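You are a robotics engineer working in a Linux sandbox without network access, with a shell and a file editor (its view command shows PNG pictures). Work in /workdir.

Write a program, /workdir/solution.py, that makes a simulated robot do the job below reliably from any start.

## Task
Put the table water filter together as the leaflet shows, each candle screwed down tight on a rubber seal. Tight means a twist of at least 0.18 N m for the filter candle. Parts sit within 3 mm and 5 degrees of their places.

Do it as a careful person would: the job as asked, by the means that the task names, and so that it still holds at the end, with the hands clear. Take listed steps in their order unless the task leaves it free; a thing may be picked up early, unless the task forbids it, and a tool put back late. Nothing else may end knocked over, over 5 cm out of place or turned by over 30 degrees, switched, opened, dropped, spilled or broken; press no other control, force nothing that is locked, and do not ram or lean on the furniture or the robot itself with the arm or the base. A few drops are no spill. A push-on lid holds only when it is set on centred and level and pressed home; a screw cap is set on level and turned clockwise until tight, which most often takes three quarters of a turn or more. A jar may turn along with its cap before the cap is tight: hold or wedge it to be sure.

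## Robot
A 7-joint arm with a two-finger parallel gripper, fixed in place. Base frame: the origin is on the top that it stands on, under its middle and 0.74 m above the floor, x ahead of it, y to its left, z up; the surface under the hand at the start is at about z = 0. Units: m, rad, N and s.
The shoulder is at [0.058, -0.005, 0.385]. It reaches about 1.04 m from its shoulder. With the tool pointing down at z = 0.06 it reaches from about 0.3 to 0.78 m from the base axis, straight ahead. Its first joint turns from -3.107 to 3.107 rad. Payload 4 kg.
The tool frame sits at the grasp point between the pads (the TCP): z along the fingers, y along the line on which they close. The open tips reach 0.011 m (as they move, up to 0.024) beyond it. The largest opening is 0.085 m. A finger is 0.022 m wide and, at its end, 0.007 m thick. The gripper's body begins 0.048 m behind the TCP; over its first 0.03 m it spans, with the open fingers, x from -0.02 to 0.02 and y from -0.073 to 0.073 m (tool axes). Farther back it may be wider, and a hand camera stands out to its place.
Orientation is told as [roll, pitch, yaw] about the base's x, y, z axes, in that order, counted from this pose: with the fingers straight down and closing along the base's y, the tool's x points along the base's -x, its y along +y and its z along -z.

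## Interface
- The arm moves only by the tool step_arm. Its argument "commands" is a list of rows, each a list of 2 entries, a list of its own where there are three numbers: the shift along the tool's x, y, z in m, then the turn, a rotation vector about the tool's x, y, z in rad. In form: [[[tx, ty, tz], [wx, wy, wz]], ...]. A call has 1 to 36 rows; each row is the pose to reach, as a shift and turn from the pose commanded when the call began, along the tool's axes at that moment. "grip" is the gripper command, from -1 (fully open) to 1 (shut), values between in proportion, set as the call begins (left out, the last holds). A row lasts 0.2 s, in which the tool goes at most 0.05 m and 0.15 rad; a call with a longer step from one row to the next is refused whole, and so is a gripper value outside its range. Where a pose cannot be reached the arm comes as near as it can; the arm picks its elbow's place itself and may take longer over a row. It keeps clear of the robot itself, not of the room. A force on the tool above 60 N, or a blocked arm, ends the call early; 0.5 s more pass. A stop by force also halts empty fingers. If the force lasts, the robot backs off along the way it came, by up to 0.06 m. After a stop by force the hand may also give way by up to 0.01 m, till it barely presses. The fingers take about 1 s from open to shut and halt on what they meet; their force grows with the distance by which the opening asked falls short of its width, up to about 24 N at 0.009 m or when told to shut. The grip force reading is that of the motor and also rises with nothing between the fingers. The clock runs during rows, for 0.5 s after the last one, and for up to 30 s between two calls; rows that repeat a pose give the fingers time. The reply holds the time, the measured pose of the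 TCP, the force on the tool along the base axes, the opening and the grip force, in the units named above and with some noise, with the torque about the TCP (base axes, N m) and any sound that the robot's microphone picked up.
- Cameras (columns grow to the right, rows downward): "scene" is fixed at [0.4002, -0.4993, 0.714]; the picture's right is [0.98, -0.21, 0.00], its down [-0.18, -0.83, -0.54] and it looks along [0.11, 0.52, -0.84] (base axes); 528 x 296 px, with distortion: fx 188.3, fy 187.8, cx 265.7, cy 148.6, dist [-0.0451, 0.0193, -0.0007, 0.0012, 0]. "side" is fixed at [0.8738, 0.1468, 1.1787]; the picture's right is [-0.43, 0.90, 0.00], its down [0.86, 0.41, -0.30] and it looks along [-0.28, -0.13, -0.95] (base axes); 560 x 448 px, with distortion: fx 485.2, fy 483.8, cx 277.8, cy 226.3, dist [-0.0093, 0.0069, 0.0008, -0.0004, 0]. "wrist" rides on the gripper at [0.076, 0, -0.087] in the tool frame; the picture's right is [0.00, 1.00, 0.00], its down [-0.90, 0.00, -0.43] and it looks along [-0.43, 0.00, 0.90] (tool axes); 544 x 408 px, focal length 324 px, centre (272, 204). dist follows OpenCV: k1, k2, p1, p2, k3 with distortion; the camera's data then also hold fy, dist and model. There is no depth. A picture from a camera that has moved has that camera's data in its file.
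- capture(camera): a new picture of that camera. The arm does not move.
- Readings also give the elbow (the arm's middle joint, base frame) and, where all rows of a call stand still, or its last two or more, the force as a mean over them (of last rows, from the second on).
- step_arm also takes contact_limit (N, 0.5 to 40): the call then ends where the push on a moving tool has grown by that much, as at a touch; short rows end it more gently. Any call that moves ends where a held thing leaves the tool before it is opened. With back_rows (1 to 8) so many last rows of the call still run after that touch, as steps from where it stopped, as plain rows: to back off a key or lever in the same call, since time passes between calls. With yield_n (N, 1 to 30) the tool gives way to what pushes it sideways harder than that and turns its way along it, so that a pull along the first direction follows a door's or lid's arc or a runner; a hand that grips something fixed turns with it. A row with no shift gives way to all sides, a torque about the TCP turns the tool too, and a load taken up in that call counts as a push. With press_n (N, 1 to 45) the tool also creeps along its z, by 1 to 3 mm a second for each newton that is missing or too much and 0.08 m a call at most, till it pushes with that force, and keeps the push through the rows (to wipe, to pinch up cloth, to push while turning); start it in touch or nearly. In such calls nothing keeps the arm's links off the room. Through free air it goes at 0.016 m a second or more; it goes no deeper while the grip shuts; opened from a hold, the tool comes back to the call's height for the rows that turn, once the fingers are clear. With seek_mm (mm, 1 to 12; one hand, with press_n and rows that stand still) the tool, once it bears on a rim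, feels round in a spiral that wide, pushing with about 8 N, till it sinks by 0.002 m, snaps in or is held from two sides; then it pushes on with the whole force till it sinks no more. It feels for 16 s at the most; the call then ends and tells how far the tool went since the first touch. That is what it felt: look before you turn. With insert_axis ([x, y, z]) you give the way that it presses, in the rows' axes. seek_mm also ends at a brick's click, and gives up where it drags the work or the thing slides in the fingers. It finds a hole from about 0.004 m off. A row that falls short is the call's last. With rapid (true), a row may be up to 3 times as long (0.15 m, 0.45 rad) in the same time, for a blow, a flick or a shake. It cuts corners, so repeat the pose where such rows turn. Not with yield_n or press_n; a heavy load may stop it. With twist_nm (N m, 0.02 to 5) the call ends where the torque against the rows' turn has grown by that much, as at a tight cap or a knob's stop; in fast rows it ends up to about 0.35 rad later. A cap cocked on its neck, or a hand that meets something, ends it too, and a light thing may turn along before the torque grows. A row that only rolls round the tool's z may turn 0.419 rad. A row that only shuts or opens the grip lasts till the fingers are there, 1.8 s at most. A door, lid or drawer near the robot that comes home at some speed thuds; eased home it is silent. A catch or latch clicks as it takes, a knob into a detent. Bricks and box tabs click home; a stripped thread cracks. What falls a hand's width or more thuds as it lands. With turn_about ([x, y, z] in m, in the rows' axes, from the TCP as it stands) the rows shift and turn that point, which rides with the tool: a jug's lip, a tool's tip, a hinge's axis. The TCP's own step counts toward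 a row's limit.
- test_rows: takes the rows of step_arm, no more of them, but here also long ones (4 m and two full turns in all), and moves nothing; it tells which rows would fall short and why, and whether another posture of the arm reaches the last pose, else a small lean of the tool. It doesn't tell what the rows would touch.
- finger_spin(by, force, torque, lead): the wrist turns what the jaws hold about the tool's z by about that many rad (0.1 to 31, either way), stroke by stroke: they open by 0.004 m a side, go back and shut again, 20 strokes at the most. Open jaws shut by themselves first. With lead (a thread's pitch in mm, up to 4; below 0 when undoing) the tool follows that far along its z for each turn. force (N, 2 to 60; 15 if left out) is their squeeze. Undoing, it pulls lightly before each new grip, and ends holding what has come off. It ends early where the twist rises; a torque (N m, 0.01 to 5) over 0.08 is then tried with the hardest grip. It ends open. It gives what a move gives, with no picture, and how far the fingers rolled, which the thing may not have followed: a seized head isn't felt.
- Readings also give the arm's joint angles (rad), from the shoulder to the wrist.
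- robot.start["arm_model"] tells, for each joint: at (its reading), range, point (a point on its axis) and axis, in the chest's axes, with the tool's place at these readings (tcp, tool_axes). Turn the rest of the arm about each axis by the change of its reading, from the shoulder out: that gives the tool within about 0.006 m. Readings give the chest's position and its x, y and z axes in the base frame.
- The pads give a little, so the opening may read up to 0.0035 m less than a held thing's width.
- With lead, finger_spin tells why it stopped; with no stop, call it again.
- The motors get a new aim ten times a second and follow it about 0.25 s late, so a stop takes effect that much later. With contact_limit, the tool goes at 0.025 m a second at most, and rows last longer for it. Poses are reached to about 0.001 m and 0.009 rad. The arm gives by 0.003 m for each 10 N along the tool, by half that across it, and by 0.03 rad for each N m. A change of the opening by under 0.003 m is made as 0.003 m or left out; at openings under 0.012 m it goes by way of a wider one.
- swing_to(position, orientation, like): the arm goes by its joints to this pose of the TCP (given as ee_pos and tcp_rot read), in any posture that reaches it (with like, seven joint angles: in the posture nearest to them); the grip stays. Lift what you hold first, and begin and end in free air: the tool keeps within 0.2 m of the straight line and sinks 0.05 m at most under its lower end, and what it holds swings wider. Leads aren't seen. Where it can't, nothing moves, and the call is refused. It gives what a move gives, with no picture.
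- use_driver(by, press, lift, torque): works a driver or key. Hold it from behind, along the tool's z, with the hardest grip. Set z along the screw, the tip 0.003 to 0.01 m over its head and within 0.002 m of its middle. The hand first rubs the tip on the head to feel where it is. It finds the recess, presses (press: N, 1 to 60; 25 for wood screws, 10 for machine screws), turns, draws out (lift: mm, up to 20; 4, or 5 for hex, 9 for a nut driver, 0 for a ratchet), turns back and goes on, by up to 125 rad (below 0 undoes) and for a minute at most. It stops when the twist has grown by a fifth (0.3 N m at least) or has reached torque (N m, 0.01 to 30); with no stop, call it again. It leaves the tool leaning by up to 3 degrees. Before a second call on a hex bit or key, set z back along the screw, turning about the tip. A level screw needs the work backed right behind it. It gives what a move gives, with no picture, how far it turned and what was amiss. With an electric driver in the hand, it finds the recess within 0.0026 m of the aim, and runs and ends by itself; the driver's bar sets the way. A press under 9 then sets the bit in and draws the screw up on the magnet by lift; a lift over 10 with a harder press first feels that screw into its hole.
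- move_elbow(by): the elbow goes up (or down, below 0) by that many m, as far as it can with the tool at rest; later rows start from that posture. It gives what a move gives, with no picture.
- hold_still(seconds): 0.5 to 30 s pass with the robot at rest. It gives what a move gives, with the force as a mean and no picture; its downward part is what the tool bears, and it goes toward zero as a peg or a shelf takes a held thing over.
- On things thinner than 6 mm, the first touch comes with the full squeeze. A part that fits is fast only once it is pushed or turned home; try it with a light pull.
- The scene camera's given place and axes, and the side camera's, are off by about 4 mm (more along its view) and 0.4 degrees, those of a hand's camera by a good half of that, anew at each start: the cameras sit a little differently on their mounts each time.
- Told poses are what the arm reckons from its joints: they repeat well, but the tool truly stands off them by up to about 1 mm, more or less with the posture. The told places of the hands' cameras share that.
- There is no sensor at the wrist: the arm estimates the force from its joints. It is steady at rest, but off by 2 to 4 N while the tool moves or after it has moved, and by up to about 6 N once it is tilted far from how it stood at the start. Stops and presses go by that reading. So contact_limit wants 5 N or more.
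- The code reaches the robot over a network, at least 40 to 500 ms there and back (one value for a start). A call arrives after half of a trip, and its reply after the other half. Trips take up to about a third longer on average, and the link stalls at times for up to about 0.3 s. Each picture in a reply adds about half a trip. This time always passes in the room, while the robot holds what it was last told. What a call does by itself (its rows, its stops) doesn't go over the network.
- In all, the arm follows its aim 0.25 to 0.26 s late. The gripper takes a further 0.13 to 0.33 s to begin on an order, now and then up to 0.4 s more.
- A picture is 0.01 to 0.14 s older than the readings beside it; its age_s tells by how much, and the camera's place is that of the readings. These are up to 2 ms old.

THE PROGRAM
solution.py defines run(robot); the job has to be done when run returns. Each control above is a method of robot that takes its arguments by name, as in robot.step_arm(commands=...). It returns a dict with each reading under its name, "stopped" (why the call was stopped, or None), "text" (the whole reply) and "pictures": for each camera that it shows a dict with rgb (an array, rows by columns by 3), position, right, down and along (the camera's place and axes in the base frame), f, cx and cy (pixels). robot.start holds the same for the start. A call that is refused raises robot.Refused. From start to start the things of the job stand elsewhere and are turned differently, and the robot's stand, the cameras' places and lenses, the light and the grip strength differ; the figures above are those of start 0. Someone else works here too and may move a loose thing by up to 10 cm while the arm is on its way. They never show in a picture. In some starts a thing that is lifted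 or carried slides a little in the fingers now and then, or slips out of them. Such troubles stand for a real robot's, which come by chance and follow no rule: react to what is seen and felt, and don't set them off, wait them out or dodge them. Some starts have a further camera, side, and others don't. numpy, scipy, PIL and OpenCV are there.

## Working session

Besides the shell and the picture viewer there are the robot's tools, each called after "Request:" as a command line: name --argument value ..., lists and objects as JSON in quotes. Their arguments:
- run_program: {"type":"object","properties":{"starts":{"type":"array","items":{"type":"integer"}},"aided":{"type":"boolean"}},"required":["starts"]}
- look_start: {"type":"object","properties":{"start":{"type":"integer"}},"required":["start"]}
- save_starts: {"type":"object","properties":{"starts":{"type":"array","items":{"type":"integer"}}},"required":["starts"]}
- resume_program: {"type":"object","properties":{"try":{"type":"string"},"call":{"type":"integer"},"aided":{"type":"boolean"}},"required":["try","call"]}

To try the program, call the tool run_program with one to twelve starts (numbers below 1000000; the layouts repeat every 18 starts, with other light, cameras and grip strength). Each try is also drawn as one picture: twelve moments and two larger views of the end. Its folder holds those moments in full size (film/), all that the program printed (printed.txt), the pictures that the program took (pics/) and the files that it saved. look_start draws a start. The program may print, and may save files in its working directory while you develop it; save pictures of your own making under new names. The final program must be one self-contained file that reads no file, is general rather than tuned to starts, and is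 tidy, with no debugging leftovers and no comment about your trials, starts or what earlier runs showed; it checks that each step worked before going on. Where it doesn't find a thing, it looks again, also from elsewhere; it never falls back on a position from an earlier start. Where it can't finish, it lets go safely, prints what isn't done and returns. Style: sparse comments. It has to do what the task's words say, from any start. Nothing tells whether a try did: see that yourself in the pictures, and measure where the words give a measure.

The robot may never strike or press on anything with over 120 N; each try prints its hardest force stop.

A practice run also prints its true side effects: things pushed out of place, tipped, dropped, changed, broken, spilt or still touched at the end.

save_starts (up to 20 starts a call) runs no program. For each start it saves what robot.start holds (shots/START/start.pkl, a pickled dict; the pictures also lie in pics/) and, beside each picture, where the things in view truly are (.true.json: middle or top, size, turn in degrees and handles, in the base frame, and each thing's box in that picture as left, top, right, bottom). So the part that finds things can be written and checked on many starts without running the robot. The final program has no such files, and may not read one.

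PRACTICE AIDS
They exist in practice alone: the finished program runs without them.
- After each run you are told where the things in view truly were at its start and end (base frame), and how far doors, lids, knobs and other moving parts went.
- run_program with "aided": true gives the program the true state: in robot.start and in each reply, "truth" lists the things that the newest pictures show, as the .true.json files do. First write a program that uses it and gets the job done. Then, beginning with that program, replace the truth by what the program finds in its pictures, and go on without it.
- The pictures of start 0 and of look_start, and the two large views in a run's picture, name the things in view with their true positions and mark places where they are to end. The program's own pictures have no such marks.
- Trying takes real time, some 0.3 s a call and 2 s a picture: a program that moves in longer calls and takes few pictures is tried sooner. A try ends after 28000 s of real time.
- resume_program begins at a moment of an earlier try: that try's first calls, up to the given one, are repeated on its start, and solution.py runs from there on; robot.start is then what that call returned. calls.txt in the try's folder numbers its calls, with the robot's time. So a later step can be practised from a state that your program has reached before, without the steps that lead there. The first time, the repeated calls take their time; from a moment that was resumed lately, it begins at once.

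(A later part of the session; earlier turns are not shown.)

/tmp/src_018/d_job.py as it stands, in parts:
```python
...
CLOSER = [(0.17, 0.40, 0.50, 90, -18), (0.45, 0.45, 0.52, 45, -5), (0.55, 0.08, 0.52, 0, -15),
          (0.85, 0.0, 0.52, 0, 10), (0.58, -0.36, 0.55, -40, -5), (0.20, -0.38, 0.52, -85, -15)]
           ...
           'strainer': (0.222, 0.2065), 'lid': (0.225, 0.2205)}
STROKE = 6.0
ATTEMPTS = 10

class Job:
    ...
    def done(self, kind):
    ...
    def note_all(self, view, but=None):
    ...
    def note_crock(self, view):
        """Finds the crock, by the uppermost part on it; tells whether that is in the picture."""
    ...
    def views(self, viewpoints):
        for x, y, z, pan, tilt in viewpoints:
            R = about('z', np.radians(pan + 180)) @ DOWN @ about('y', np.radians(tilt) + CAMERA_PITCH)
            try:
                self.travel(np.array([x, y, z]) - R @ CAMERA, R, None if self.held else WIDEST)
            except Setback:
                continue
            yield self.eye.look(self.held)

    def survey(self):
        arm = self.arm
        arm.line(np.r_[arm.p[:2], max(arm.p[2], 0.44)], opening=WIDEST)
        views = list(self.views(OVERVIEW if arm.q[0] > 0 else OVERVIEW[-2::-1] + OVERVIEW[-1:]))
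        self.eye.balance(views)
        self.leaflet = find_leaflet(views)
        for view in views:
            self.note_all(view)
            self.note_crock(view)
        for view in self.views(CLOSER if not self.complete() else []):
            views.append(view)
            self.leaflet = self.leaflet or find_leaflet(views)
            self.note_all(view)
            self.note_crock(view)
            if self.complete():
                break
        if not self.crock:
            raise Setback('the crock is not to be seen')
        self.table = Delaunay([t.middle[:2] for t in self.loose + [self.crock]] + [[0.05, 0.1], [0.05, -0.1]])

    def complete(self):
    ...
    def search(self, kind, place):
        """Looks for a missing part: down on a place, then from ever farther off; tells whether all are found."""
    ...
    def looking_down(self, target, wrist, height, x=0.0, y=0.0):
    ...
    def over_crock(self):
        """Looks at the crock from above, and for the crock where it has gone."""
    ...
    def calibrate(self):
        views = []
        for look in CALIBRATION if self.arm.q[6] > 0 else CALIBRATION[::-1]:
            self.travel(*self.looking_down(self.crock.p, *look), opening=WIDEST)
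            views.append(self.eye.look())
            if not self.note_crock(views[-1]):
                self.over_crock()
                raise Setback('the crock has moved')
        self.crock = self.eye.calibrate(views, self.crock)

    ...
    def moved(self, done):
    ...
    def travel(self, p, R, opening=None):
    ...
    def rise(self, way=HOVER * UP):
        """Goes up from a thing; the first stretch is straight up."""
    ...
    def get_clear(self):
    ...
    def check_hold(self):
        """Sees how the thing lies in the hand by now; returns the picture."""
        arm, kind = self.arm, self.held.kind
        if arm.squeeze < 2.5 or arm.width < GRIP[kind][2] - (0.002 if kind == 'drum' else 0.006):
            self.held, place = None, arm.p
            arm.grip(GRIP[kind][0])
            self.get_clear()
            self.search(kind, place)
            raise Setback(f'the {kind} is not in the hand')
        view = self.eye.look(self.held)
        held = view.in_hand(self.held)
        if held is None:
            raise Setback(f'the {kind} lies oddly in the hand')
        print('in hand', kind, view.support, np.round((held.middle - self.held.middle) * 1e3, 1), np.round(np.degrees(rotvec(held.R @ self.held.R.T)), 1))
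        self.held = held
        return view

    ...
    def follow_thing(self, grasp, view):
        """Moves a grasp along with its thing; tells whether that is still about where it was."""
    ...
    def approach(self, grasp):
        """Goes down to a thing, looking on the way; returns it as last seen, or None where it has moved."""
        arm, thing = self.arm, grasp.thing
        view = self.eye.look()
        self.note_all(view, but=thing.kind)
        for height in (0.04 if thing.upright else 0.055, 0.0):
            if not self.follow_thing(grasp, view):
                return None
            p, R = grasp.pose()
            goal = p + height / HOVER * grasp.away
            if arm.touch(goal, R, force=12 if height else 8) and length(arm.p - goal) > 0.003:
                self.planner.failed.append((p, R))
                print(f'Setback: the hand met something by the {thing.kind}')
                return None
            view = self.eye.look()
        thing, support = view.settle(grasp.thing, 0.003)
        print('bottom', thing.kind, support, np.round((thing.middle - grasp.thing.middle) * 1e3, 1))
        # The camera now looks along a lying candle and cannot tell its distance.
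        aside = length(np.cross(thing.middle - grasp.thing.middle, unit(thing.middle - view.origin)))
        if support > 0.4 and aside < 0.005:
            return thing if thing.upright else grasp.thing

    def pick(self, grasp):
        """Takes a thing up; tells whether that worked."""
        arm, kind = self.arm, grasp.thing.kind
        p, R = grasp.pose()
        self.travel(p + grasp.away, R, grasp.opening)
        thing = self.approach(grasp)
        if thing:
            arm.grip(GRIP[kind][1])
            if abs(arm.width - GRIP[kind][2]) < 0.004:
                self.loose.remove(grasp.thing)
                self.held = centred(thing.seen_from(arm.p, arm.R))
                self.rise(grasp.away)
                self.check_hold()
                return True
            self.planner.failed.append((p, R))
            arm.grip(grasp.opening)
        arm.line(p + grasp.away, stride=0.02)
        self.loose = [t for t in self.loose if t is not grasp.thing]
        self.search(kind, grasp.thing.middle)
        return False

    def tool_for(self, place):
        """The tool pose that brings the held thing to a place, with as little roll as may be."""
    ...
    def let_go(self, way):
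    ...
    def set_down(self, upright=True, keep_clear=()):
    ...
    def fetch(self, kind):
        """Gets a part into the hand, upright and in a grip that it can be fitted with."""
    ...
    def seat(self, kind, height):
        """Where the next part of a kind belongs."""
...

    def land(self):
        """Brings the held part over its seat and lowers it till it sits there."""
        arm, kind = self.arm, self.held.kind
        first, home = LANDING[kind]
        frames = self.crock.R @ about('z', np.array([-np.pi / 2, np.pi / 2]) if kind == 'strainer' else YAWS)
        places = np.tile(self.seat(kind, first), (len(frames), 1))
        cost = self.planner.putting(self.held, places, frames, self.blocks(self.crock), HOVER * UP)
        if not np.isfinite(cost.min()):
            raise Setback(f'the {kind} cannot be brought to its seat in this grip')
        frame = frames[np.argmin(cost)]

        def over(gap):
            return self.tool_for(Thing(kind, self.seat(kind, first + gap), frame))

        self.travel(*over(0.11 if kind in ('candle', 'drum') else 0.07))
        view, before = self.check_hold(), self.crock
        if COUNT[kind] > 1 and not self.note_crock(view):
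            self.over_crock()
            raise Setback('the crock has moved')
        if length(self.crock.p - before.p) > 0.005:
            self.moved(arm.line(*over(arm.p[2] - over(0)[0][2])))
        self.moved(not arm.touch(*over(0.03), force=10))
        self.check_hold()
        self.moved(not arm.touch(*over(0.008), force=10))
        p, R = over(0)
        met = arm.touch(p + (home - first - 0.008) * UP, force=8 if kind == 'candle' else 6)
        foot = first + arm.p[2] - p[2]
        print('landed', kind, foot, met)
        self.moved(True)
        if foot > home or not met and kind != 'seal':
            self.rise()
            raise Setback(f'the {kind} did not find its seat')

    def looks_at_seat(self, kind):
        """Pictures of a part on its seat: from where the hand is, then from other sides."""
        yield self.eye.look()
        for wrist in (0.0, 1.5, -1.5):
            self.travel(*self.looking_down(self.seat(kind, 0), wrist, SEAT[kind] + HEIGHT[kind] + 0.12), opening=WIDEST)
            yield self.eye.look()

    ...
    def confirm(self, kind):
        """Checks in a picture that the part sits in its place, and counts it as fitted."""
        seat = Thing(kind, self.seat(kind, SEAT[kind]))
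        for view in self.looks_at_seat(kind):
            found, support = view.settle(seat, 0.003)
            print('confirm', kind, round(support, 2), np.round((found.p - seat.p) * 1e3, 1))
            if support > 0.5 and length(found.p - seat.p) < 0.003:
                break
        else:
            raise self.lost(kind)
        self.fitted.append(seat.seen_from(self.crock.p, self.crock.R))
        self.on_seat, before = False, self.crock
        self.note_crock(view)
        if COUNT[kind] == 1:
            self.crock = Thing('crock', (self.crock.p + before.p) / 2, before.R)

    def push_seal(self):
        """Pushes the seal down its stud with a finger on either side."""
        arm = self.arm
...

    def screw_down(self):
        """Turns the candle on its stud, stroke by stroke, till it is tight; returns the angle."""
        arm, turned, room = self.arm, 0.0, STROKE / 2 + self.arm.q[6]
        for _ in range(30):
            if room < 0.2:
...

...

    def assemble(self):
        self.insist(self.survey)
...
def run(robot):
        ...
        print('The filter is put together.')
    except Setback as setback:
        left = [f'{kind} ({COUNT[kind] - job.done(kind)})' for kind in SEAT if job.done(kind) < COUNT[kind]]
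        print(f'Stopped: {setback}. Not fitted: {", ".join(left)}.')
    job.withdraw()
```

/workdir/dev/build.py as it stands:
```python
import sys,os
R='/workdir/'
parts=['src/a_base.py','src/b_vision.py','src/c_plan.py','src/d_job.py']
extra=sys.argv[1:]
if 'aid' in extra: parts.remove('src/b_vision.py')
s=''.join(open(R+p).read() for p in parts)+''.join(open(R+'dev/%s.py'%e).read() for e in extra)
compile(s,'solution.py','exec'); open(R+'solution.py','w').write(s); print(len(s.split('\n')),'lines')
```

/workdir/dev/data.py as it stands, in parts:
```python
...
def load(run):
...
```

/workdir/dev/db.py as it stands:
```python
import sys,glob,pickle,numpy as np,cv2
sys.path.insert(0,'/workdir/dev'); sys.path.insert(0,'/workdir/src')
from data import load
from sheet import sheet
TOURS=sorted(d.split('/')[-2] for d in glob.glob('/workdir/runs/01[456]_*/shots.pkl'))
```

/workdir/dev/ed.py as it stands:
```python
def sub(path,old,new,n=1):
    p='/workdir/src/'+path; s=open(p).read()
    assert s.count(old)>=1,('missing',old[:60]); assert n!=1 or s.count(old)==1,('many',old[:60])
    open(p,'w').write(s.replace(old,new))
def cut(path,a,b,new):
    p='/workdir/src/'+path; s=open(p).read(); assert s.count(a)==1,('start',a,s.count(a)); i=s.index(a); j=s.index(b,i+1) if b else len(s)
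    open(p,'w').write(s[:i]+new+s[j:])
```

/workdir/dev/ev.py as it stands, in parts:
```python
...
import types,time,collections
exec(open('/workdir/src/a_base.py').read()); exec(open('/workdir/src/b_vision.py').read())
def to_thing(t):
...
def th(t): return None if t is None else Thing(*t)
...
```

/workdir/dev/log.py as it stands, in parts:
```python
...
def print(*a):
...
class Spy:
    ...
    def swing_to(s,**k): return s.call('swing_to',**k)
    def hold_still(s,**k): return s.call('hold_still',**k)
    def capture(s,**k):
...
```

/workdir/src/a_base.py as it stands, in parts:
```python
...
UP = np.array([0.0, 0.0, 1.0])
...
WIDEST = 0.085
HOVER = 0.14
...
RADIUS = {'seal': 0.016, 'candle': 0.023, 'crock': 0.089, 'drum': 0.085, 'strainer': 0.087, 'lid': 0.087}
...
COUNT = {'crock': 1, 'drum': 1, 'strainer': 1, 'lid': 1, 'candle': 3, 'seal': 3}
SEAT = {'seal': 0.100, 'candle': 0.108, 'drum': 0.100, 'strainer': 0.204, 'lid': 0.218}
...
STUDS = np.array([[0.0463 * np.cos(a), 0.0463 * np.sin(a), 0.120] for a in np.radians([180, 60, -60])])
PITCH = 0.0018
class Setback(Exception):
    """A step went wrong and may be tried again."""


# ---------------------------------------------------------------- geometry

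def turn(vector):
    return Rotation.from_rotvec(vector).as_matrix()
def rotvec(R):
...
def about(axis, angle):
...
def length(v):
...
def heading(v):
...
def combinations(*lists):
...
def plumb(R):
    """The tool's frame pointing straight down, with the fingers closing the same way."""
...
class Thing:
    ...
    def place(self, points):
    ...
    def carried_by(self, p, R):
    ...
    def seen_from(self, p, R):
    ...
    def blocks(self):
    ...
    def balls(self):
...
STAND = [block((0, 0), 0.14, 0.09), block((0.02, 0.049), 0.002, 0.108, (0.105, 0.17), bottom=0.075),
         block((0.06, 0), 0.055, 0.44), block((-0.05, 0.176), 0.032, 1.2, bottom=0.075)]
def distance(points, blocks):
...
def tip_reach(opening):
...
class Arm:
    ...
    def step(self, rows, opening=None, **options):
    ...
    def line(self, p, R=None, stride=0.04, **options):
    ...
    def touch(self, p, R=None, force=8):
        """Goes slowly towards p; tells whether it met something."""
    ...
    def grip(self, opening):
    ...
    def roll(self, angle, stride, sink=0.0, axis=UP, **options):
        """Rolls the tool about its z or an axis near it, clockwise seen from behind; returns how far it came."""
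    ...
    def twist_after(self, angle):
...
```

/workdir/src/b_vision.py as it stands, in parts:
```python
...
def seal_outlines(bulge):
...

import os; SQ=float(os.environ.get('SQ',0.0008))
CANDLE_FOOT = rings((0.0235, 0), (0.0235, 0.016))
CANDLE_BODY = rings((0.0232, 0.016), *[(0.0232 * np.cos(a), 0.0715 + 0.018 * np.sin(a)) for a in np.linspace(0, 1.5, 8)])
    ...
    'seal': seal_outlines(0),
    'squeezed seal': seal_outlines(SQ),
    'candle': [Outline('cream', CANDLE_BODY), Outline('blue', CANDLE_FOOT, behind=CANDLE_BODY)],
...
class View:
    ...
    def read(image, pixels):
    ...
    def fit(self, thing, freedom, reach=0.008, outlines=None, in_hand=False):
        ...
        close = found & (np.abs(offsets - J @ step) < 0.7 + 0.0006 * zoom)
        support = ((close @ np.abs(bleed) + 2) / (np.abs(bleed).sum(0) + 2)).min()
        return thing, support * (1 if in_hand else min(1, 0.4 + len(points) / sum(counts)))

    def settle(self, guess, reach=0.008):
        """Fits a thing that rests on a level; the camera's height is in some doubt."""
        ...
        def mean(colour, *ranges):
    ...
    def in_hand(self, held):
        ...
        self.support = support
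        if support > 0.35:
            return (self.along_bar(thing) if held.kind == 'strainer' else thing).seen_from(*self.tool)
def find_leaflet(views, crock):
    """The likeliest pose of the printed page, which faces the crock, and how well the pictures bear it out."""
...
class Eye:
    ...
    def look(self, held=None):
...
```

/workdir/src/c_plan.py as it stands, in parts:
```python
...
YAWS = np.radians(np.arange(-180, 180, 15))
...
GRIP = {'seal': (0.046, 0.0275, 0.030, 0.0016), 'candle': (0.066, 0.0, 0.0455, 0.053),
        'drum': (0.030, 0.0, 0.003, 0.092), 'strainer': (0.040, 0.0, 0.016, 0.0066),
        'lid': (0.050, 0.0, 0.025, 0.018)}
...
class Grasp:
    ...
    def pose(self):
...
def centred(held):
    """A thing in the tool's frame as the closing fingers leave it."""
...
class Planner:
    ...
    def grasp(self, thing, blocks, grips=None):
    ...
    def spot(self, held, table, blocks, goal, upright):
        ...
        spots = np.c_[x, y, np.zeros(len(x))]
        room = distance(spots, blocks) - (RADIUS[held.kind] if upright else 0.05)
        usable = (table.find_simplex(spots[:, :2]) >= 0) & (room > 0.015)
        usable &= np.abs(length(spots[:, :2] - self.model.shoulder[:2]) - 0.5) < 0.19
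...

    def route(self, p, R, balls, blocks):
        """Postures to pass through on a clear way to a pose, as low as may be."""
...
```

```bash
cd /workdir && grep -B14 -A3 "landed drum" runs/018_start24/log.txt | sed -e 's/q\[[^]]* \([-0-9.]*\)\]/q7 \1/' | cut -c1-150;  grep -B22 -A3 "landed drum" runs/018_start28/log.txt | sed -e 's/q\[[^]]* \([-0-9.]*\)\]/q7 \1/' | cut -c1-150; cat > /tmp/u.py <<'E'
exec(open('/workdir/dev/ev.py').read())
for run,ii in (('018_start24',(166,167,168,169)),('018_start28',(89,90,91,92))):
    S=load(run)
    for i in ii:
        s=S[i]
        for t in s['truth']:
            if 'drum' in t['name']: print(run,i,s['p'],t['centre'],t['tilt'],t['foot_top_z'],t['size'], s['held'] and th(s['held']).carried_by(s['p'],s['R']).middle)
E
python3 /tmp/u.py; cat dev/lay.py | head -40
```

```text
bottom drum 0.5444495459646975 [0.  0.2 0. ]
564 t1349/1196 step_arm<grip<pick n1 p[0.3308 0.0837 0.1186] q7 -0.57 F[-0.7 -0.2 0.2] Tz-0.03 w0.0029 g15.8 
565 t1351/1198 step_arm<rise<pick n6 p[0.3303 0.0837 0.2593] q7 -0.7 F[-1.5 -1.6 -3.1] Tz-0.04 w0.0029 g15.5 
566 picture 167 look<check_hold<pick
in hand drum 0.5609756097560976 [ 1.   0.5 -0.6] [-0.2  0.1 -0. ]
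567 t1354/1202 swing_to<swing<travel n0 p[0.3298 0.0841 0.3797] q7 -0.78 F[-0.9 0.0 -2.5] Tz-0.02 w0.0029 g16.1 
568 t1357/1205 swing_to<swing<travel n0 p[0.5329 0.0237 0.335] q7 0.05 F[-1.4 -1.4 -1.7] Tz0.0 w0.0025 g15.7 
569 picture 168 look<check_hold<land
in hand drum 0.8273469387755101 [-1.9 -0.3  3.1] [ 0.6 -2.8  0. ]
570 t1363/1212 step_arm<land<fit n20 p[0.531 0.0245 0.2572] q7 0.04 F[-1.3 -0.7 -1.5] Tz-0.13 w0.0025 g15.9 
571 picture 169 look<check_hold<land
in hand drum 0.7602040816326531 [ 0.3  0.2 -0.5] [-0. -0. -0.]
572 t1365/1215 step_arm<land<fit n6 p[0.532 0.0246 0.2355] q7 0.04 F[-1.8 0.1 -1.7] Tz-0.03 w0.0025 g15.0 
573 t1368/1217 step_arm<land<fit n6 p[0.5322 0.0245 0.2214] q7 0.04 F[-1.8 -1.3 -0.8] Tz-0.2 w0.0025 g14.7 stopped in row 6: the force on the tool cha
landed drum 0.10120407791438624 True
574 t1369/1219 step_arm<grip<let_go n1 p[0.5323 0.0246 0.2216] q7 0.04 F[-1.4 -1.2 -0.6] Tz-0.11 w0.0299 g0.1 
575 t1371/1221 step_arm<rise<let_go n6 p[0.5318 0.0244 0.3614] q7 0.04 F[-2.6 -0.2 0.1] Tz-0.11 w0.0299 g0.0 
576 picture 170 look<looks_at_seat<confirm
confirm candle 0.62 [-0.  -0.5  0. ]
346 t756/780 step_arm<grip<travel n1 p[0.511 -0.2102 0.3246] q7 -0.83 F[1.8 -0.7 2.5] Tz-0.03 w0.0299 g0.2 
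347 t759/781 swing_to<swing<travel n0 p[0.3257 -0.0908 0.2581] q7 -0.72 F[0.7 -0.2 1.2] Tz0.08 w0.0299 g0.0 
348 picture 87 look<approach<pick
349 t765/785 step_arm<approach<pick n26 p[0.3225 -0.0937 0.158] q7 -0.59 F[-0.8 -0.7 0.5] Tz0.03 w0.0299 g0.0 
350 picture 88 look<approach<pick
351 t768/787 step_arm<approach<pick n10 p[0.3244 -0.0934 0.1184] q7 -0.55 F[-0.6 -0.1 1.2] Tz0.01 w0.0299 g0.0 
352 picture 89 look<approach<pick
bottom drum 0.6823850010900371 [0.1 0.1 0. ]
353 t770/788 step_arm<grip<pick n1 p[0.3247 -0.0936 0.1183] q7 -0.55 F[-1.5 0.5 0.5] Tz0.0 w0.0033 g25.3 
354 t772/790 step_arm<rise<pick n6 p[0.3244 -0.0933 0.2582] q7 -0.69 F[-0.7 1.1 -1.3] Tz0.05 w0.0033 g25.6 
355 picture 90 look<check_hold<pick
Setback: the drum lies oddly in the hand
356 t775/792 swing_to<swing<travel n0 p[0.3238 -0.0933 0.3804] q7 -0.78 F[0.4 -0.1 0.0] Tz0.04 w0.0033 g25.8 
357 t778/795 swing_to<swing<travel n0 p[0.4917 -0.1194 0.335] q7 0.0 F[-0.4 2.3 -1.7] Tz0.13 w0.0033 g25.9 
358 picture 91 look<check_hold<land
in hand drum 0.8397435897435898 [ 2.4 -1.5  0.8] [ 1.3 -0.1 -0.4]
359 t783/800 step_arm<land<fit n21 p[0.4891 -0.1196 0.2542] q7 -0.03 F[-1.0 1.9 -2.1] Tz0.07 w0.0033 g25.8 
360 picture 92 look<check_hold<land
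in hand drum 0.6064516129032258 [-0.2 -0.3 -0.2] [-0.  -0.1  0.1]
361 t785/803 step_arm<land<fit n6 p[0.4888 -0.1197 0.2327] q7 -0.02 F[-0.9 1.7 -0.4] Tz0.09 w0.0033 g25.9 
362 t787/806 step_arm<land<fit n6 p[0.4894 -0.1189 0.2183] q7 -0.02 F[-1.2 0.7 0.1] Tz0.14 w0.0033 g25.8 stopped in row 6: the force on the tool chang
landed drum 0.10086085833241787 True
363 t789/808 step_arm<grip<let_go n1 p[0.4901 -0.1193 0.2183] q7 -0.02 F[-1.4 2.0 2.0] Tz0.05 w0.0299 g0.0 
364 t791/809 step_arm<rise<let_go n6 p[0.4892 -0.1201 0.3583] q7 -0.01 F[-2.4 -0.4 2.8] Tz-0.01 w0.0299 g0.1 
365 picture 93 look<looks_at_seat<confirm
018_start24 166 [0.3307 0.0835 0.1185] [0.277, 0.022, 0.061] 0 [0.0, 0.122] [0.17, 0.17, 0.122] None
018_start24 167 [0.3303 0.0837 0.2593] [0.277, 0.022, 0.202] 0 [0.14, 0.264] [0.17, 0.17, 0.122] [0.27699809 0.02318683 0.2018708 ]
018_start24 168 [0.5329 0.0237 0.335 ] [0.536, -0.057, 0.275] 3 [0.208, 0.341] [0.17, 0.17, 0.122] [ 0.53872518 -0.05692999  0.27758358]
018_start24 169 [0.531  0.0245 0.2572] [0.537, -0.056, 0.197] 0 [0.136, 0.259] [0.17, 0.17, 0.122] [ 0.53734474 -0.0560008   0.19728057]
018_start28 89 [ 0.3244 -0.0934  0.1184] [0.245, -0.111, 0.061] 0 [0.0, 0.122] [0.17, 0.17, 0.122] None
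018_start28 90 [ 0.3244 -0.0933  0.2582] [0.247, -0.113, 0.199] 1 [0.135, 0.263] [0.17, 0.17, 0.122] [ 0.24469831 -0.11138418  0.20065777]
018_start28 91 [ 0.4917 -0.1194  0.335 ] [0.47, -0.196, 0.276] 1 [0.212, 0.34] [0.17, 0.17, 0.122] [ 0.46733665 -0.19753011  0.27761866]
018_start28 92 [ 0.4891 -0.1196  0.2542] [0.466, -0.198, 0.197] 0 [0.136, 0.258] [0.17, 0.17, 0.122] [ 0.46667618 -0.19825237  0.19770133]
import json,glob,sys,pickle,numpy as np
sys.path.insert(0,'/workdir/src')
from a_base import *
def to_thing(t):
    k=t['name'].split()[-1]; c=np.array(t['centre'],float); yaw=np.radians(t['yaw'])
    if k=='crock':
        R=about('z',yaw-np.pi/2); return Thing(k,np.r_[c[:2],0]-0.0215*R[:,0],R)
    if k=='leaflet': return Thing(k,np.r_[c[:2],0],about('z',yaw))
    if k=='candle' and t['tilt']>45:
        R=lying(yaw-np.pi/2); return Thing(k,c-R[:,2]*.0445,R)
    return Thing(k,np.r_[c[:2],t['foot_top_z'][0]],about('z',yaw) if k=='strainer' else np.eye(3))
def truth(i):
    T={}
    for f in sorted(glob.glob(f'/workdir/shots/{i}/pics/*.true.json')):
        for t in json.load(open(f))['things']: T[(t['name'],tuple(t['centre']))]=t
    return [to_thing(T[k]) for k in sorted(T)]
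def start(i): return pickle.load(open(f'/workdir/shots/{i}/start.pkl','rb'))
```

```bash
cd /workdir && cat > /tmp/e3.py <<'E'
import sys; sys.path.insert(0,'/workdir/dev')
from ed import *
sub('b_vision.py',"import os; SQ=float(os.environ.get('SQ',0.0008))\n","")
sub('b_vision.py',"seal_outlines(SQ)","seal_outlines(0.0004)")
sub('b_vision.py',"""        support = ((close @ np.abs(bleed) + 2) / (np.abs(bleed).sum(0) + 2)).min()
        return thing, support * (1 if in_hand else min(1, 0.4 + len(points) / sum(counts)))
""","""        if in_hand:
            return thing, close.mean()
        support = ((close @ np.abs(bleed) + 2) / (np.abs(bleed).sum(0) + 2)).min()
        return thing, support * min(1, 0.4 + len(points) / sum(counts))
""")
E
python3 /tmp/e3.py; python3 dev/chain.py 017,018 | grep -v "candle .* tilt err"
```

```text
18 88 drum in hand truly False fit False 0.09
18 94 drum set_down err [ 1.1 -0.3 -2. ] tilt err -0.1 1 0.9
26 28 seal in hand truly False fit False 0.0
26 29 seal in hand truly False fit False 0.0
26 30 seal in hand truly False fit False 0.0
26 42 seal land err [ 0.  -0.7 -0.4] tilt err -2.6 3 0.98
26 43 seal land err [-1.5 -0.7  0.2] tilt err -2.7 3 0.94
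26 44 seal land err [-1.2 -0.4  0.7] tilt err -2.6 3 1.0
26 60 candle in hand truly False fit False 0.19
19 28 drum pick err [ 0.3 -0.9 -2.1] tilt err -0.4 1 0.92
19 34 seal pick err [-1.  -0.1  2.2] tilt err 0.0 0 1.0
21 103 lid in hand truly False fit True 0.41
21 104 lid in hand truly False fit False 0.05
21 105 lid in hand truly False fit False 0.14
24 15 seal land err [ 0.6 -0.7 -1.9] tilt err -2.9 3 0.91
24 16 seal land err [ 0.2 -0.9 -1.9] tilt err -2.9 3 0.88
24 17 seal set_down err [ 1.2 -0.2 -2.4] tilt err -1.0 1 0.98
24 168 drum land err [ 0.2 -0.1 -5.6] tilt err -0.3 3 0.85
27 29 seal land err [ 0.6 -0.1 -0.8] tilt err -2.6 3 0.82
27 245 drum pick err [ 0.6  0.4 -2.3] tilt err -0.2 1 0.84
28 90 drum pick err [ 0.   0.2 -3.5] tilt err 0.5 1 0.68
28 91 drum land err [ 0.2  0.5 -3.6] tilt err 0.5 1 0.88
28 104 lid pick err [-0.2  0.1 -7.4] tilt err 0.7 4 0.99
seal 124 mean [ 0.01  0.02  0.21 -0.06  0.97] sd [0.65 0.48 0.68 0.68 0.04] min support 0.8
candle 184 mean [-0.03 -0.05 -0.44  0.02  0.97] sd [0.66 0.48 0.72 1.02 0.05] min support 0.61
drum 31 mean [ 0.29 -0.03 -1.5   0.08  0.84] sd [0.4  0.44 1.06 0.3  0.08] min support 0.68
strainer 29 mean [ 0.25  0.1  -0.4   0.19  0.93] sd [0.43 0.46 0.54 0.2  0.06] min support 0.83
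lid 29 mean [ 0.39  0.03 -0.61  0.26  0.97] sd [0.58 0.45 1.4  0.42 0.03] min support 0.9
```

```bash
cd /workdir && sed -i 's/if support > 0.35:/if support > 0.5:/' src/b_vision.py && python3 - <<'E'
import glob,re
rows=[]
for d in sorted(glob.glob('/workdir/runs/01[78]*/log.txt')):
    L=open(d).read().split('\n')
    for i,l in enumerate(L):
        if l.startswith('landed seal'):
            g=lambda l,k:re.search(k,l).group(1)
            w=[float(g(L[i-k],r' w(\S+)')) for k in (2,1)]
            rows.append((round(float(l.split()[2])*1e3,1),round((w[1]-w[0])*1e3,1),w[0],g(L[i-1],r'F(\[.*?\])'),g(L[i-1],r' g(\S+)'),l.split()[3],d.split('/')[-2][-2:]))
for r in sorted(rows): print(*r)
E
```

```text
Traceback (most recent call last):
  File "<stdin>", line 9, in <module>
IndexError: list index out of range
```

```bash
cd /workdir && grep -h "landed seal" runs/017*/log.txt | head -3; python3 - <<'E'
import glob,re
rows=[]
for d in sorted(glob.glob('/workdir/runs/01[78]*/log.txt')):
    L=open(d).read().split('\n')
    for i,l in enumerate(L):
        if l.startswith('landed seal'):
            g=lambda l,k:re.search(k,l).group(1)
            w=[float(g(L[i-k],r' w(\S+)')) for k in (2,1)]
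            rows.append((round(float(l.split()[2])*1e3,1),round((w[1]-w[0])*1e3,1),w[0],g(L[i-1],r'F(\[.*?\])'),g(L[i-1],r' g(\S+)'),l.split()[3:],d.split('/')[-2][-2:]))
for r in sorted(rows): print(*r)
E
```

```text
landed seal 0.11388234356290819
landed seal 0.11447999392051372
landed seal 0.11419999684092652
112.2 1.5 0.0304 [0.4 1.4 -1.6] 11.3 ['True'] 28
112.5 1.4 0.0299 [0.3 -0.9 -3.7] 7.8 ['True'] 24
113.0 1.6 0.0296 [1.5 1.3 -0.6] 9.7 ['True'] 27
113.2 1.8 0.0299 [-1.3 -2.1 2.5] 13.7 [] 20
113.3 1.6 0.03 [0.9 0.7 -4.6] 13.8 ['True'] 25
113.5 2.0 0.0297 [0.2 0.8 -0.1] 15.0 ['True'] 19
113.6 1.3 0.0299 [-2.0 -0.3 0.8] 11.3 [] 20
113.9 1.9 0.0297 [0.8 -0.3 -2.2] 16.1 [] 18
114.1 1.5 0.0302 [1.3 1.5 -3.5] 14.2 ['True'] 21
114.2 1.6 0.03 [2.4 1.0 -3.2] 15.5 [] 18
114.2 2.1 0.0295 [2.2 -1.5 -3.5] 15.4 ['True'] 22
114.3 1.8 0.0295 [1.2 -0.4 -0.4] 13.5 ['True'] 22
114.5 1.2 0.03 [0.5 -0.9 -1.3] 11.4 ['True'] 25
114.5 1.6 0.03 [2.0 0.8 -1.8] 15.1 [] 18
114.6 1.2 0.0296 [1.6 -0.5 -4.3] 11.9 [] 26
114.7 1.6 0.03 [0.8 -0.7 -1.6] 13.6 ['True'] 25
114.8 1.8 0.0295 [0.3 0.7 -2.6] 15.0 [] 22
114.9 1.5 0.0297 [0.7 1.0 1.2] 13.4 ['True'] 19
115.1 1.4 0.0299 [0.7 -1.5 -3.8] 7.2 ['True'] 24
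115.2 1.3 0.0304 [0.8 -0.3 0.8] 10.8 ['True'] 28
115.4 -0.3 0.032 [0.8 -0.6 -3.8] 8.9 ['True'] 24
115.4 1.5 0.0301 [-1.0 -1.0 0.6] 14.3 [] 22
115.5 1.5 0.0297 [-0.7 -1.8 -3.2] 11.7 [] 20
115.6 1.3 0.0304 [2.3 0.4 -2.3] 10.9 ['True'] 28
115.8 1.5 0.03 [0.8 0.9 -3.2] 10.2 ['True'] 27
115.8 1.5 0.03 [1.0 2.5 -2.1] 9.8 ['True'] 27
116.0 2.1 0.0295 [1.7 -1.4 -1.2] 15.6 ['True'] 22
116.2 1.8 0.0299 [1.3 -0.7 0.5] 11.4 ['True'] 19
116.3 0.0 0.0296 [1.6 1.3 -2.7] 9.7 [] 26
116.3 0.0 0.0296 [2.0 2.2 -2.5] 8.9 [] 26
116.3 1.4 0.0299 [2.0 -1.1 -3.7] 12.7 ['True'] 21
116.3 1.5 0.0301 [1.7 -0.6 -0.9] 12.8 [] 22
116.4 1.8 0.0295 [0.1 0.5 -1.7] 12.2 ['True'] 21
116.7 1.8 0.0299 [1.9 -0.3 -0.4] 13.8 ['True'] 21
116.9 0.0 0.0299 [-1.7 0.1 2.2] 6.5 [] 20
117.3 0.0 0.0299 [0.5 -2.1 -0.2] 4.9 ['True'] 24
117.3 0.0 0.0302 [0.4 -1.2 -2.0] 5.3 ['True'] 24
117.3 1.5 0.0302 [-0.3 -1.3 -2.3] 6.4 ['True'] 24
117.6 0.0 0.0295 [1.4 -2.3 -0.1] 8.7 ['True'] 22
117.6 0.0 0.0296 [1.3 0.4 2.2] 8.4 [] 26
117.6 0.0 0.032 [1.6 0.2 -3.3] 14.5 ['True'] 21
118.7 1.5 0.0302 [-0.1 -2.0 -1.0] 6.8 ['True'] 24
```

```bash
cd /workdir && cat > /tmp/e4.py <<'E'
import sys; sys.path.insert(0,'/workdir/dev')
from ed import *
sub('a_base.py','''    """A step went wrong and may be tried again."""
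''','''    """A step went wrong and may be tried again."""


class BadGrip(Setback):
    """The held thing has to be put down and taken anew."""
''')
sub('c_plan.py',"        room = distance(spots, blocks) - (RADIUS[held.kind] if upright else 0.05)\n",
"        room = np.minimum(distance(spots, blocks), distance(spots + 0.09 * UP, blocks))\n        room -= RADIUS[held.kind] if upright else 0.05\n")
sub('c_plan.py',"    def route(self, p, R, balls, blocks):",'''    def way_out(self, balls, away, blocks):
        """The least shift, low over the table, that gets a held thing out from under the robot's stand."""
        reach, angle = combinations(np.arange(0, 0.12, 0.01), YAWS)
        shifts = np.c_[reach * np.cos(angle), reach * np.sin(angle), np.full(len(reach), 0.012)]
        centres = self.arm.p + balls[:, :3] @ self.arm.R.T + np.linspace(0, 1, 12)[:, None, None] * away
        if (distance(centres, STAND) - balls[:, 3]).min() > 0.012:
            return None
        clear = np.array([(distance(centres + shift, blocks) - balls[:, 3]).min() for shift in shifts])
        return shifts[np.argmax(np.minimum(clear, 0.02) - 0.05 * reach)]

    def route(self, p, R, balls, blocks):''')

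cut('d_job.py',"        self.leaflet = find_leaflet(views)\n        for view in views:","        if not self.crock:\n            raise Setback('the crock is not to be seen')\n        self.table","""        self.study(views)
        for view in self.views(CLOSER if not self.complete() else []):
            views.append(view)
            self.study(views)
            if self.complete():
                break
""")
sub('d_job.py',"    def survey(self):",'''    def study(self, views):
        for view in views:
            self.note_crock(view)
        if self.crock and not self.leaflet:
            guess = find_leaflet(views, self.crock)[0]
            views += self.views([(*guess.place([0, -0.2, 0.6]), np.degrees(heading(guess.R[:, 1])), 8)])
            leaflet, support = find_leaflet(views, self.crock)
            print('leaflet', support, leaflet.p, np.degrees(heading(leaflet.R[:, 0])))
            self.leaflet = leaflet if support > 0.6 else None
        for view in views:
            self.note_all(view)

    def survey(self):''')
sub('d_job.py',"""            self.travel(*self.looking_down(self.crock.p, *look), opening=WIDEST)
            views.append(self.eye.look())
""","""            try:
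                self.travel(*self.looking_down(self.crock.p, *look), opening=WIDEST)
            except Setback:
                continue
            views.append(self.eye.look())
""")
sub('d_job.py',"raise Setback(f'the {kind} lies oddly in the hand')","raise BadGrip(f'the {kind} lies oddly in the hand')")
cut('d_job.py',"        view = self.eye.look()\n        self.note_all(view, but=thing.kind)","    def pick(self, grasp):",'''        for height in (0.04 if thing.upright else 0.055, 0.0):
            view = self.eye.look()
            if height:
                self.note_all(view, but=thing.kind)
            if not self.follow_thing(grasp, view):
                return None
            p, R = grasp.pose()
            goal = p + height / HOVER * grasp.away
            if arm.touch(goal, R, force=12 if height else 8) and length(arm.p - goal) > 0.003:
                self.planner.failed.append((p, R))
                print(f'Setback: the hand met something by the {thing.kind}')
                return None
        if not thing.upright:
            return grasp.thing
        thing, support = self.eye.look().settle(grasp.thing, 0.003)
        print('bottom', thing.kind, support, np.round((thing.middle - grasp.thing.middle) * 1e3, 1))
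        return thing if support > 0.5 and length(thing.p - grasp.thing.p) < 0.005 else grasp.thing

''')
sub('d_job.py',"""                self.rise(grasp.away)
                self.check_hold()
""","""                shift = self.planner.way_out(self.held.balls(), grasp.away, self.blocks())
                if shift is not None:
                    self.moved(arm.line(arm.p + shift * UP) and arm.line(arm.p + shift * [1, 1, 0], stride=0.01))
                self.rise(grasp.away)
                self.check_hold()
""")
sub('d_job.py',"""        except Setback:
            if not self.held:
                raise
        p, R = self.tool_for(place)
        self.moved(arm.line(p + away * 0.03 / HOVER, R, stride=0.02))
        arm.touch(p + away * 0.01 / HOVER) or arm.touch(p - 0.005 * UP, force=6)
""","""        except BadGrip:
            pass
        p, R = self.tool_for(place)
        arm.touch(p + away * 0.01 / HOVER, R, force=15) or arm.touch(p - 0.005 * UP, force=6)
""")
sub('d_job.py',"""    def land(self):
        \"\"\"Brings the held part over its seat and lowers it till it sits there.\"\"\"
        arm, kind = self.arm, self.held.kind
""","""    def land(self, kind):
        \"\"\"Brings the held part over its seat and lowers it till it sits there.\"\"\"
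        arm = self.arm
        if self.held.kind != kind or -self.held.R[2, 2] < np.cos(0.15 if kind == 'candle' else 0.5):
            raise BadGrip(f'the {kind} is not held ready')
""")
sub('d_job.py',"raise Setback(f'the {kind} cannot be brought","raise BadGrip(f'the {kind} cannot be brought")
cut('d_job.py',"        p, R = over(0)\n","    def looks_at_seat",'''        p, width = over(0)[0], arm.width
        met = arm.touch(p + (home - first - 0.008) * UP, force={'seal': 12, 'candle': 8}.get(kind, 6))
        foot = first + arm.p[2] - p[2]
        print('landed', kind, foot, met)
        self.moved(True)
        # A seal widens as the stud enters it.
        seated = foot < home or arm.width > width + 0.0008 if kind == 'seal' else foot < home and met
        if not seated:
            self.rise()
            raise Setback(f'the {kind} did not find its seat')

''')
sub('d_job.py',"""        if COUNT[kind] == 1:
            self.crock = Thing('crock', (self.crock.p + before.p) / 2, before.R)
""","""        if COUNT[kind] == 1:
            self.crock = Thing('crock', (self.crock.p + before.p) / 2, before.R)
        elif self.done('candle') == 3:
            self.crock.R = about('z', heading(found.p - self.crock.p) - heading(STUDS[2]))
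""")
cut('d_job.py',"    def screw_down(self):","    def assemble(self):",'''    def centre_on_candle(self, turned):
        """Sets the open hand plumb round the candle; the crock may have given way to the last stroke."""
        foot = max(SEAT['candle'], SEAT['candle'] + PITCH * (THREAD - turned) / (2 * np.pi))
        expected = Thing('candle', self.seat('candle', foot))
        found, support = self.eye.look().settle(expected, 0.004)
        print('centre', round(turned, 2), round(support, 2), np.round((found.p - expected.p) * 1e3, 1))
        if support > 0.5:
            self.crock = Thing('crock', self.crock.p + found.p - expected.p, self.crock.R)
        _, _, width, low = GRIP['candle']
        self.arm.line(self.seat('candle', foot + low + tip_reach(width)), plumb(self.arm.R))

    def twist_on(self):
        """Turns on in small steps while the twist builds up; single readings of it are noisy."""
        felt = []
        while len(felt) < 2 or len(felt) < 6 and np.mean(felt[-2:]) < 0.4:
            felt.append(self.arm.twist_after(0.035))
        return np.mean(felt[-2:])

    def screw_down(self):
        """Turns the candle on its stud, stroke by stroke; returns the angle where it came tight."""
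        arm, turned, room = self.arm, 0.0, STROKE / 2 + self.arm.q[6]
        pivot = dict(axis=-self.held.R[:, 2], turn_about=self.held.p.tolist())
        for _ in range(30):
            brisk = turned < THREAD - 1.2
            angle = min(room, min(THREAD - 1 - turned, STROKE / 2) if brisk else 1.7)
            rolled = arm.roll(angle, 0.14 if brisk else 0.05, PITCH * angle / (2 * np.pi),
                              twist_nm=0.3 if brisk else 0.2, **pivot)
            stopped, rolled_from = arm.stopped, arm.R
            twist = self.twist_on() if stopped else 0.0
            rolled += rotvec(rolled_from.T @ arm.R)[2]
            turned, room = turned + rolled, room - rolled
            if room > 0.2 and (not stopped or brisk and twist < 0.15):
                continue
            # The reading drifts, so the candle's share of the twist is what goes away on letting go.
            arm.grip(0.058)
            tight = stopped and twist - np.mean([arm.twist_after(0) for _ in range(3)]) > 0.27
            print('release', round(turned, 2), twist, tight)
            self.centre_on_candle(turned)
            if tight or turned > THREAD + 7:
                break
            if room < 1.5:
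                room -= arm.roll(-STROKE / 2, 0.15)
                room -= arm.roll(room - STROKE, 0.15)
            arm.grip(0.0)
            pivot = {}
        return turned

    def screw_on(self):
        turned = self.screw_down()
        print('turned', turned)
        if not -2 < turned - THREAD < 7:
            arm = self.arm
            arm.read(arm.robot.finger_spin(by=-min(turned + 6, 31), lead=-1000 * PITCH))
            arm.grip(0.0)
            self.held = centred(Thing('candle', self.seat('candle', arm.p[2] - 0.075)).seen_from(arm.p, arm.R))
            self.moved(not arm.touch(arm.p + 0.02 * UP))
            self.rise()
            raise BadGrip('the candle does not take the thread')

    def fit(self, kind):
        if not self.on_seat:
            if not self.held:
                self.fetch(kind)
            self.land(kind)
            if kind == 'candle':
                self.screw_on()
            self.on_seat = True
            self.let_go((0.07 if kind == 'seal' else HOVER) * UP)
        if kind == 'seal':
            self.push_seal()
        self.confirm(kind)

    def insist(self, step, *args):
        regrip = True
        for attempt in range(ATTEMPTS):
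            try:
                if self.held and regrip:
                    self.set_down(self.held.carried_by(self.arm.p, self.arm.R).upright)
                    self.over_crock()
                return step(*args)
            except (Setback, self.arm.robot.Refused) as setback:
                print(f'Setback: {setback}')
                regrip = isinstance(setback, BadGrip) or attempt % 2
                self.get_clear()
        raise Setback('too many setbacks')

''')
sub('d_job.py',"STROKE = 6.0\n","THREAD = 6 * np.pi\nSTROKE = 6.0\n")
E
python3 /tmp/e4.py && sed -i "s/    def hold_still(s,\*\*k): return s.call('hold_still',\*\*k)/    def finger_spin(s,**k): return s.call('finger_spin',**k)/" dev/log.py && python3 dev/build.py log && sed -n '/def approach/,/def tool_for/p' src/d_job.py
```

```text
1447 lines
    def approach(self, grasp):
        """Goes down to a thing, looking on the way; returns it as last seen, or None where it has moved."""
        arm, thing = self.arm, grasp.thing
        for height in (0.04 if thing.upright else 0.055, 0.0):
            view = self.eye.look()
            if height:
                self.note_all(view, but=thing.kind)
            if not self.follow_thing(grasp, view):
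                return None
            p, R = grasp.pose()
            goal = p + height / HOVER * grasp.away
            if arm.touch(goal, R, force=12 if height else 8) and length(arm.p - goal) > 0.003:
                self.planner.failed.append((p, R))
                print(f'Setback: the hand met something by the {thing.kind}')
                return None
        if not thing.upright:
            return grasp.thing
        thing, support = self.eye.look().settle(grasp.thing, 0.003)
        print('bottom', thing.kind, support, np.round((thing.middle - grasp.thing.middle) * 1e3, 1))
        return thing if support > 0.5 and length(thing.p - grasp.thing.p) < 0.005 else grasp.thing

    def pick(self, grasp):
        """Takes a thing up; tells whether that worked."""
        arm, kind = self.arm, grasp.thing.kind
        p, R = grasp.pose()
        self.travel(p + grasp.away, R, grasp.opening)
        thing = self.approach(grasp)
        if thing:
            arm.grip(GRIP[kind][1])
            if abs(arm.width - GRIP[kind][2]) < 0.004:
                self.loose.remove(grasp.thing)
                self.held = centred(thing.seen_from(arm.p, arm.R))
                shift = self.planner.way_out(self.held.balls(), grasp.away, self.blocks())
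                if shift is not None:
                    self.moved(arm.line(arm.p + shift * UP) and arm.line(arm.p + shift * [1, 1, 0], stride=0.01))
                self.rise(grasp.away)
                self.check_hold()
                return True
            self.planner.failed.append((p, R))
            arm.grip(grasp.opening)
        arm.line(p + grasp.away, stride=0.02)
        self.loose = [t for t in self.loose if t is not grasp.thing]
        self.search(kind, grasp.thing.middle)
        return False

    def tool_for(self, place):
```

```bash
cd /workdir && cat > /tmp/e5.py <<'E'
import sys; sys.path.insert(0,'/workdir/dev')
from ed import *
sub('a_base.py','''    """The held thing has to be put down and taken anew."""
''','''    """The held thing has to be put down and taken anew."""


class Stuck(Exception):
    """The job cannot be finished."""
''')
cut('d_job.py',"    def screw_down(self):","        if kind == 'seal':\n            self.push_seal()",'''    def screw_down(self):
        """Turns the candle on its stud, stroke by stroke; tells whether it came tight."""
        arm, turned, tight = self.arm, 0.0, False
        room = max(0.5, STROKE / 2 + arm.q[6])
        pivot = dict(axis=-self.held.R[:, 2], turn_about=self.held.p.tolist())
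        while turned < 2 * THREAD:
            brisk = turned < THREAD - 1.2
            angle = min(room, min(THREAD - 1 - turned, STROKE / 2) if brisk else 1.7)
            rolled = arm.roll(angle, 0.14 if brisk else 0.05, PITCH * angle / (2 * np.pi),
                              twist_nm=0.3 if brisk else 0.2, **pivot)
            stopped, before = arm.stopped, arm.R
            twist = self.twist_on() if stopped else 0.0
            rolled = max(0.1, rolled + rotvec(before.T @ arm.R)[2])
            turned, room = turned + rolled, room - rolled
            if room > 0.2 and (not stopped or brisk and twist < 0.15):
                continue
            # The reading drifts, so the candle's share of the twist is what goes away on letting go.
            arm.grip(0.058)
            was_tight, tight = tight, stopped and twist - np.mean([arm.twist_after(0) for _ in range(3)]) > 0.27
            print('release', round(turned, 2), twist, tight)
            self.centre_on_candle(turned)
            if tight and (was_tight or not brisk):
                print('turned', turned)
                return True
            if room < 1.5:
                room -= arm.roll(-STROKE / 2, 0.15)
                room -= arm.roll(room - STROKE, 0.15)
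            arm.grip(0.0)
            pivot = {}
        return False

    def fit(self, kind):
        if not self.on_seat:
            if not self.held:
                self.fetch(kind)
            self.land(kind)
            fast = kind != 'candle' or self.screw_down()
            self.on_seat = True
            self.let_go((0.07 if kind == 'seal' else HOVER) * UP)
            if not fast:
                raise Stuck('a candle does not come tight')
''')
sub('d_job.py',"raise Setback('too many setbacks')","raise Stuck('too many setbacks')")
sub('d_job.py',"""    except Setback as setback:
        left""","""    except Stuck as reason:
        left""")
sub('d_job.py',"Stopped: {setback}.","Stopped: {reason}.")
E
python3 /tmp/e5.py && python3 dev/build.py log
```

```text
1442 lines
```

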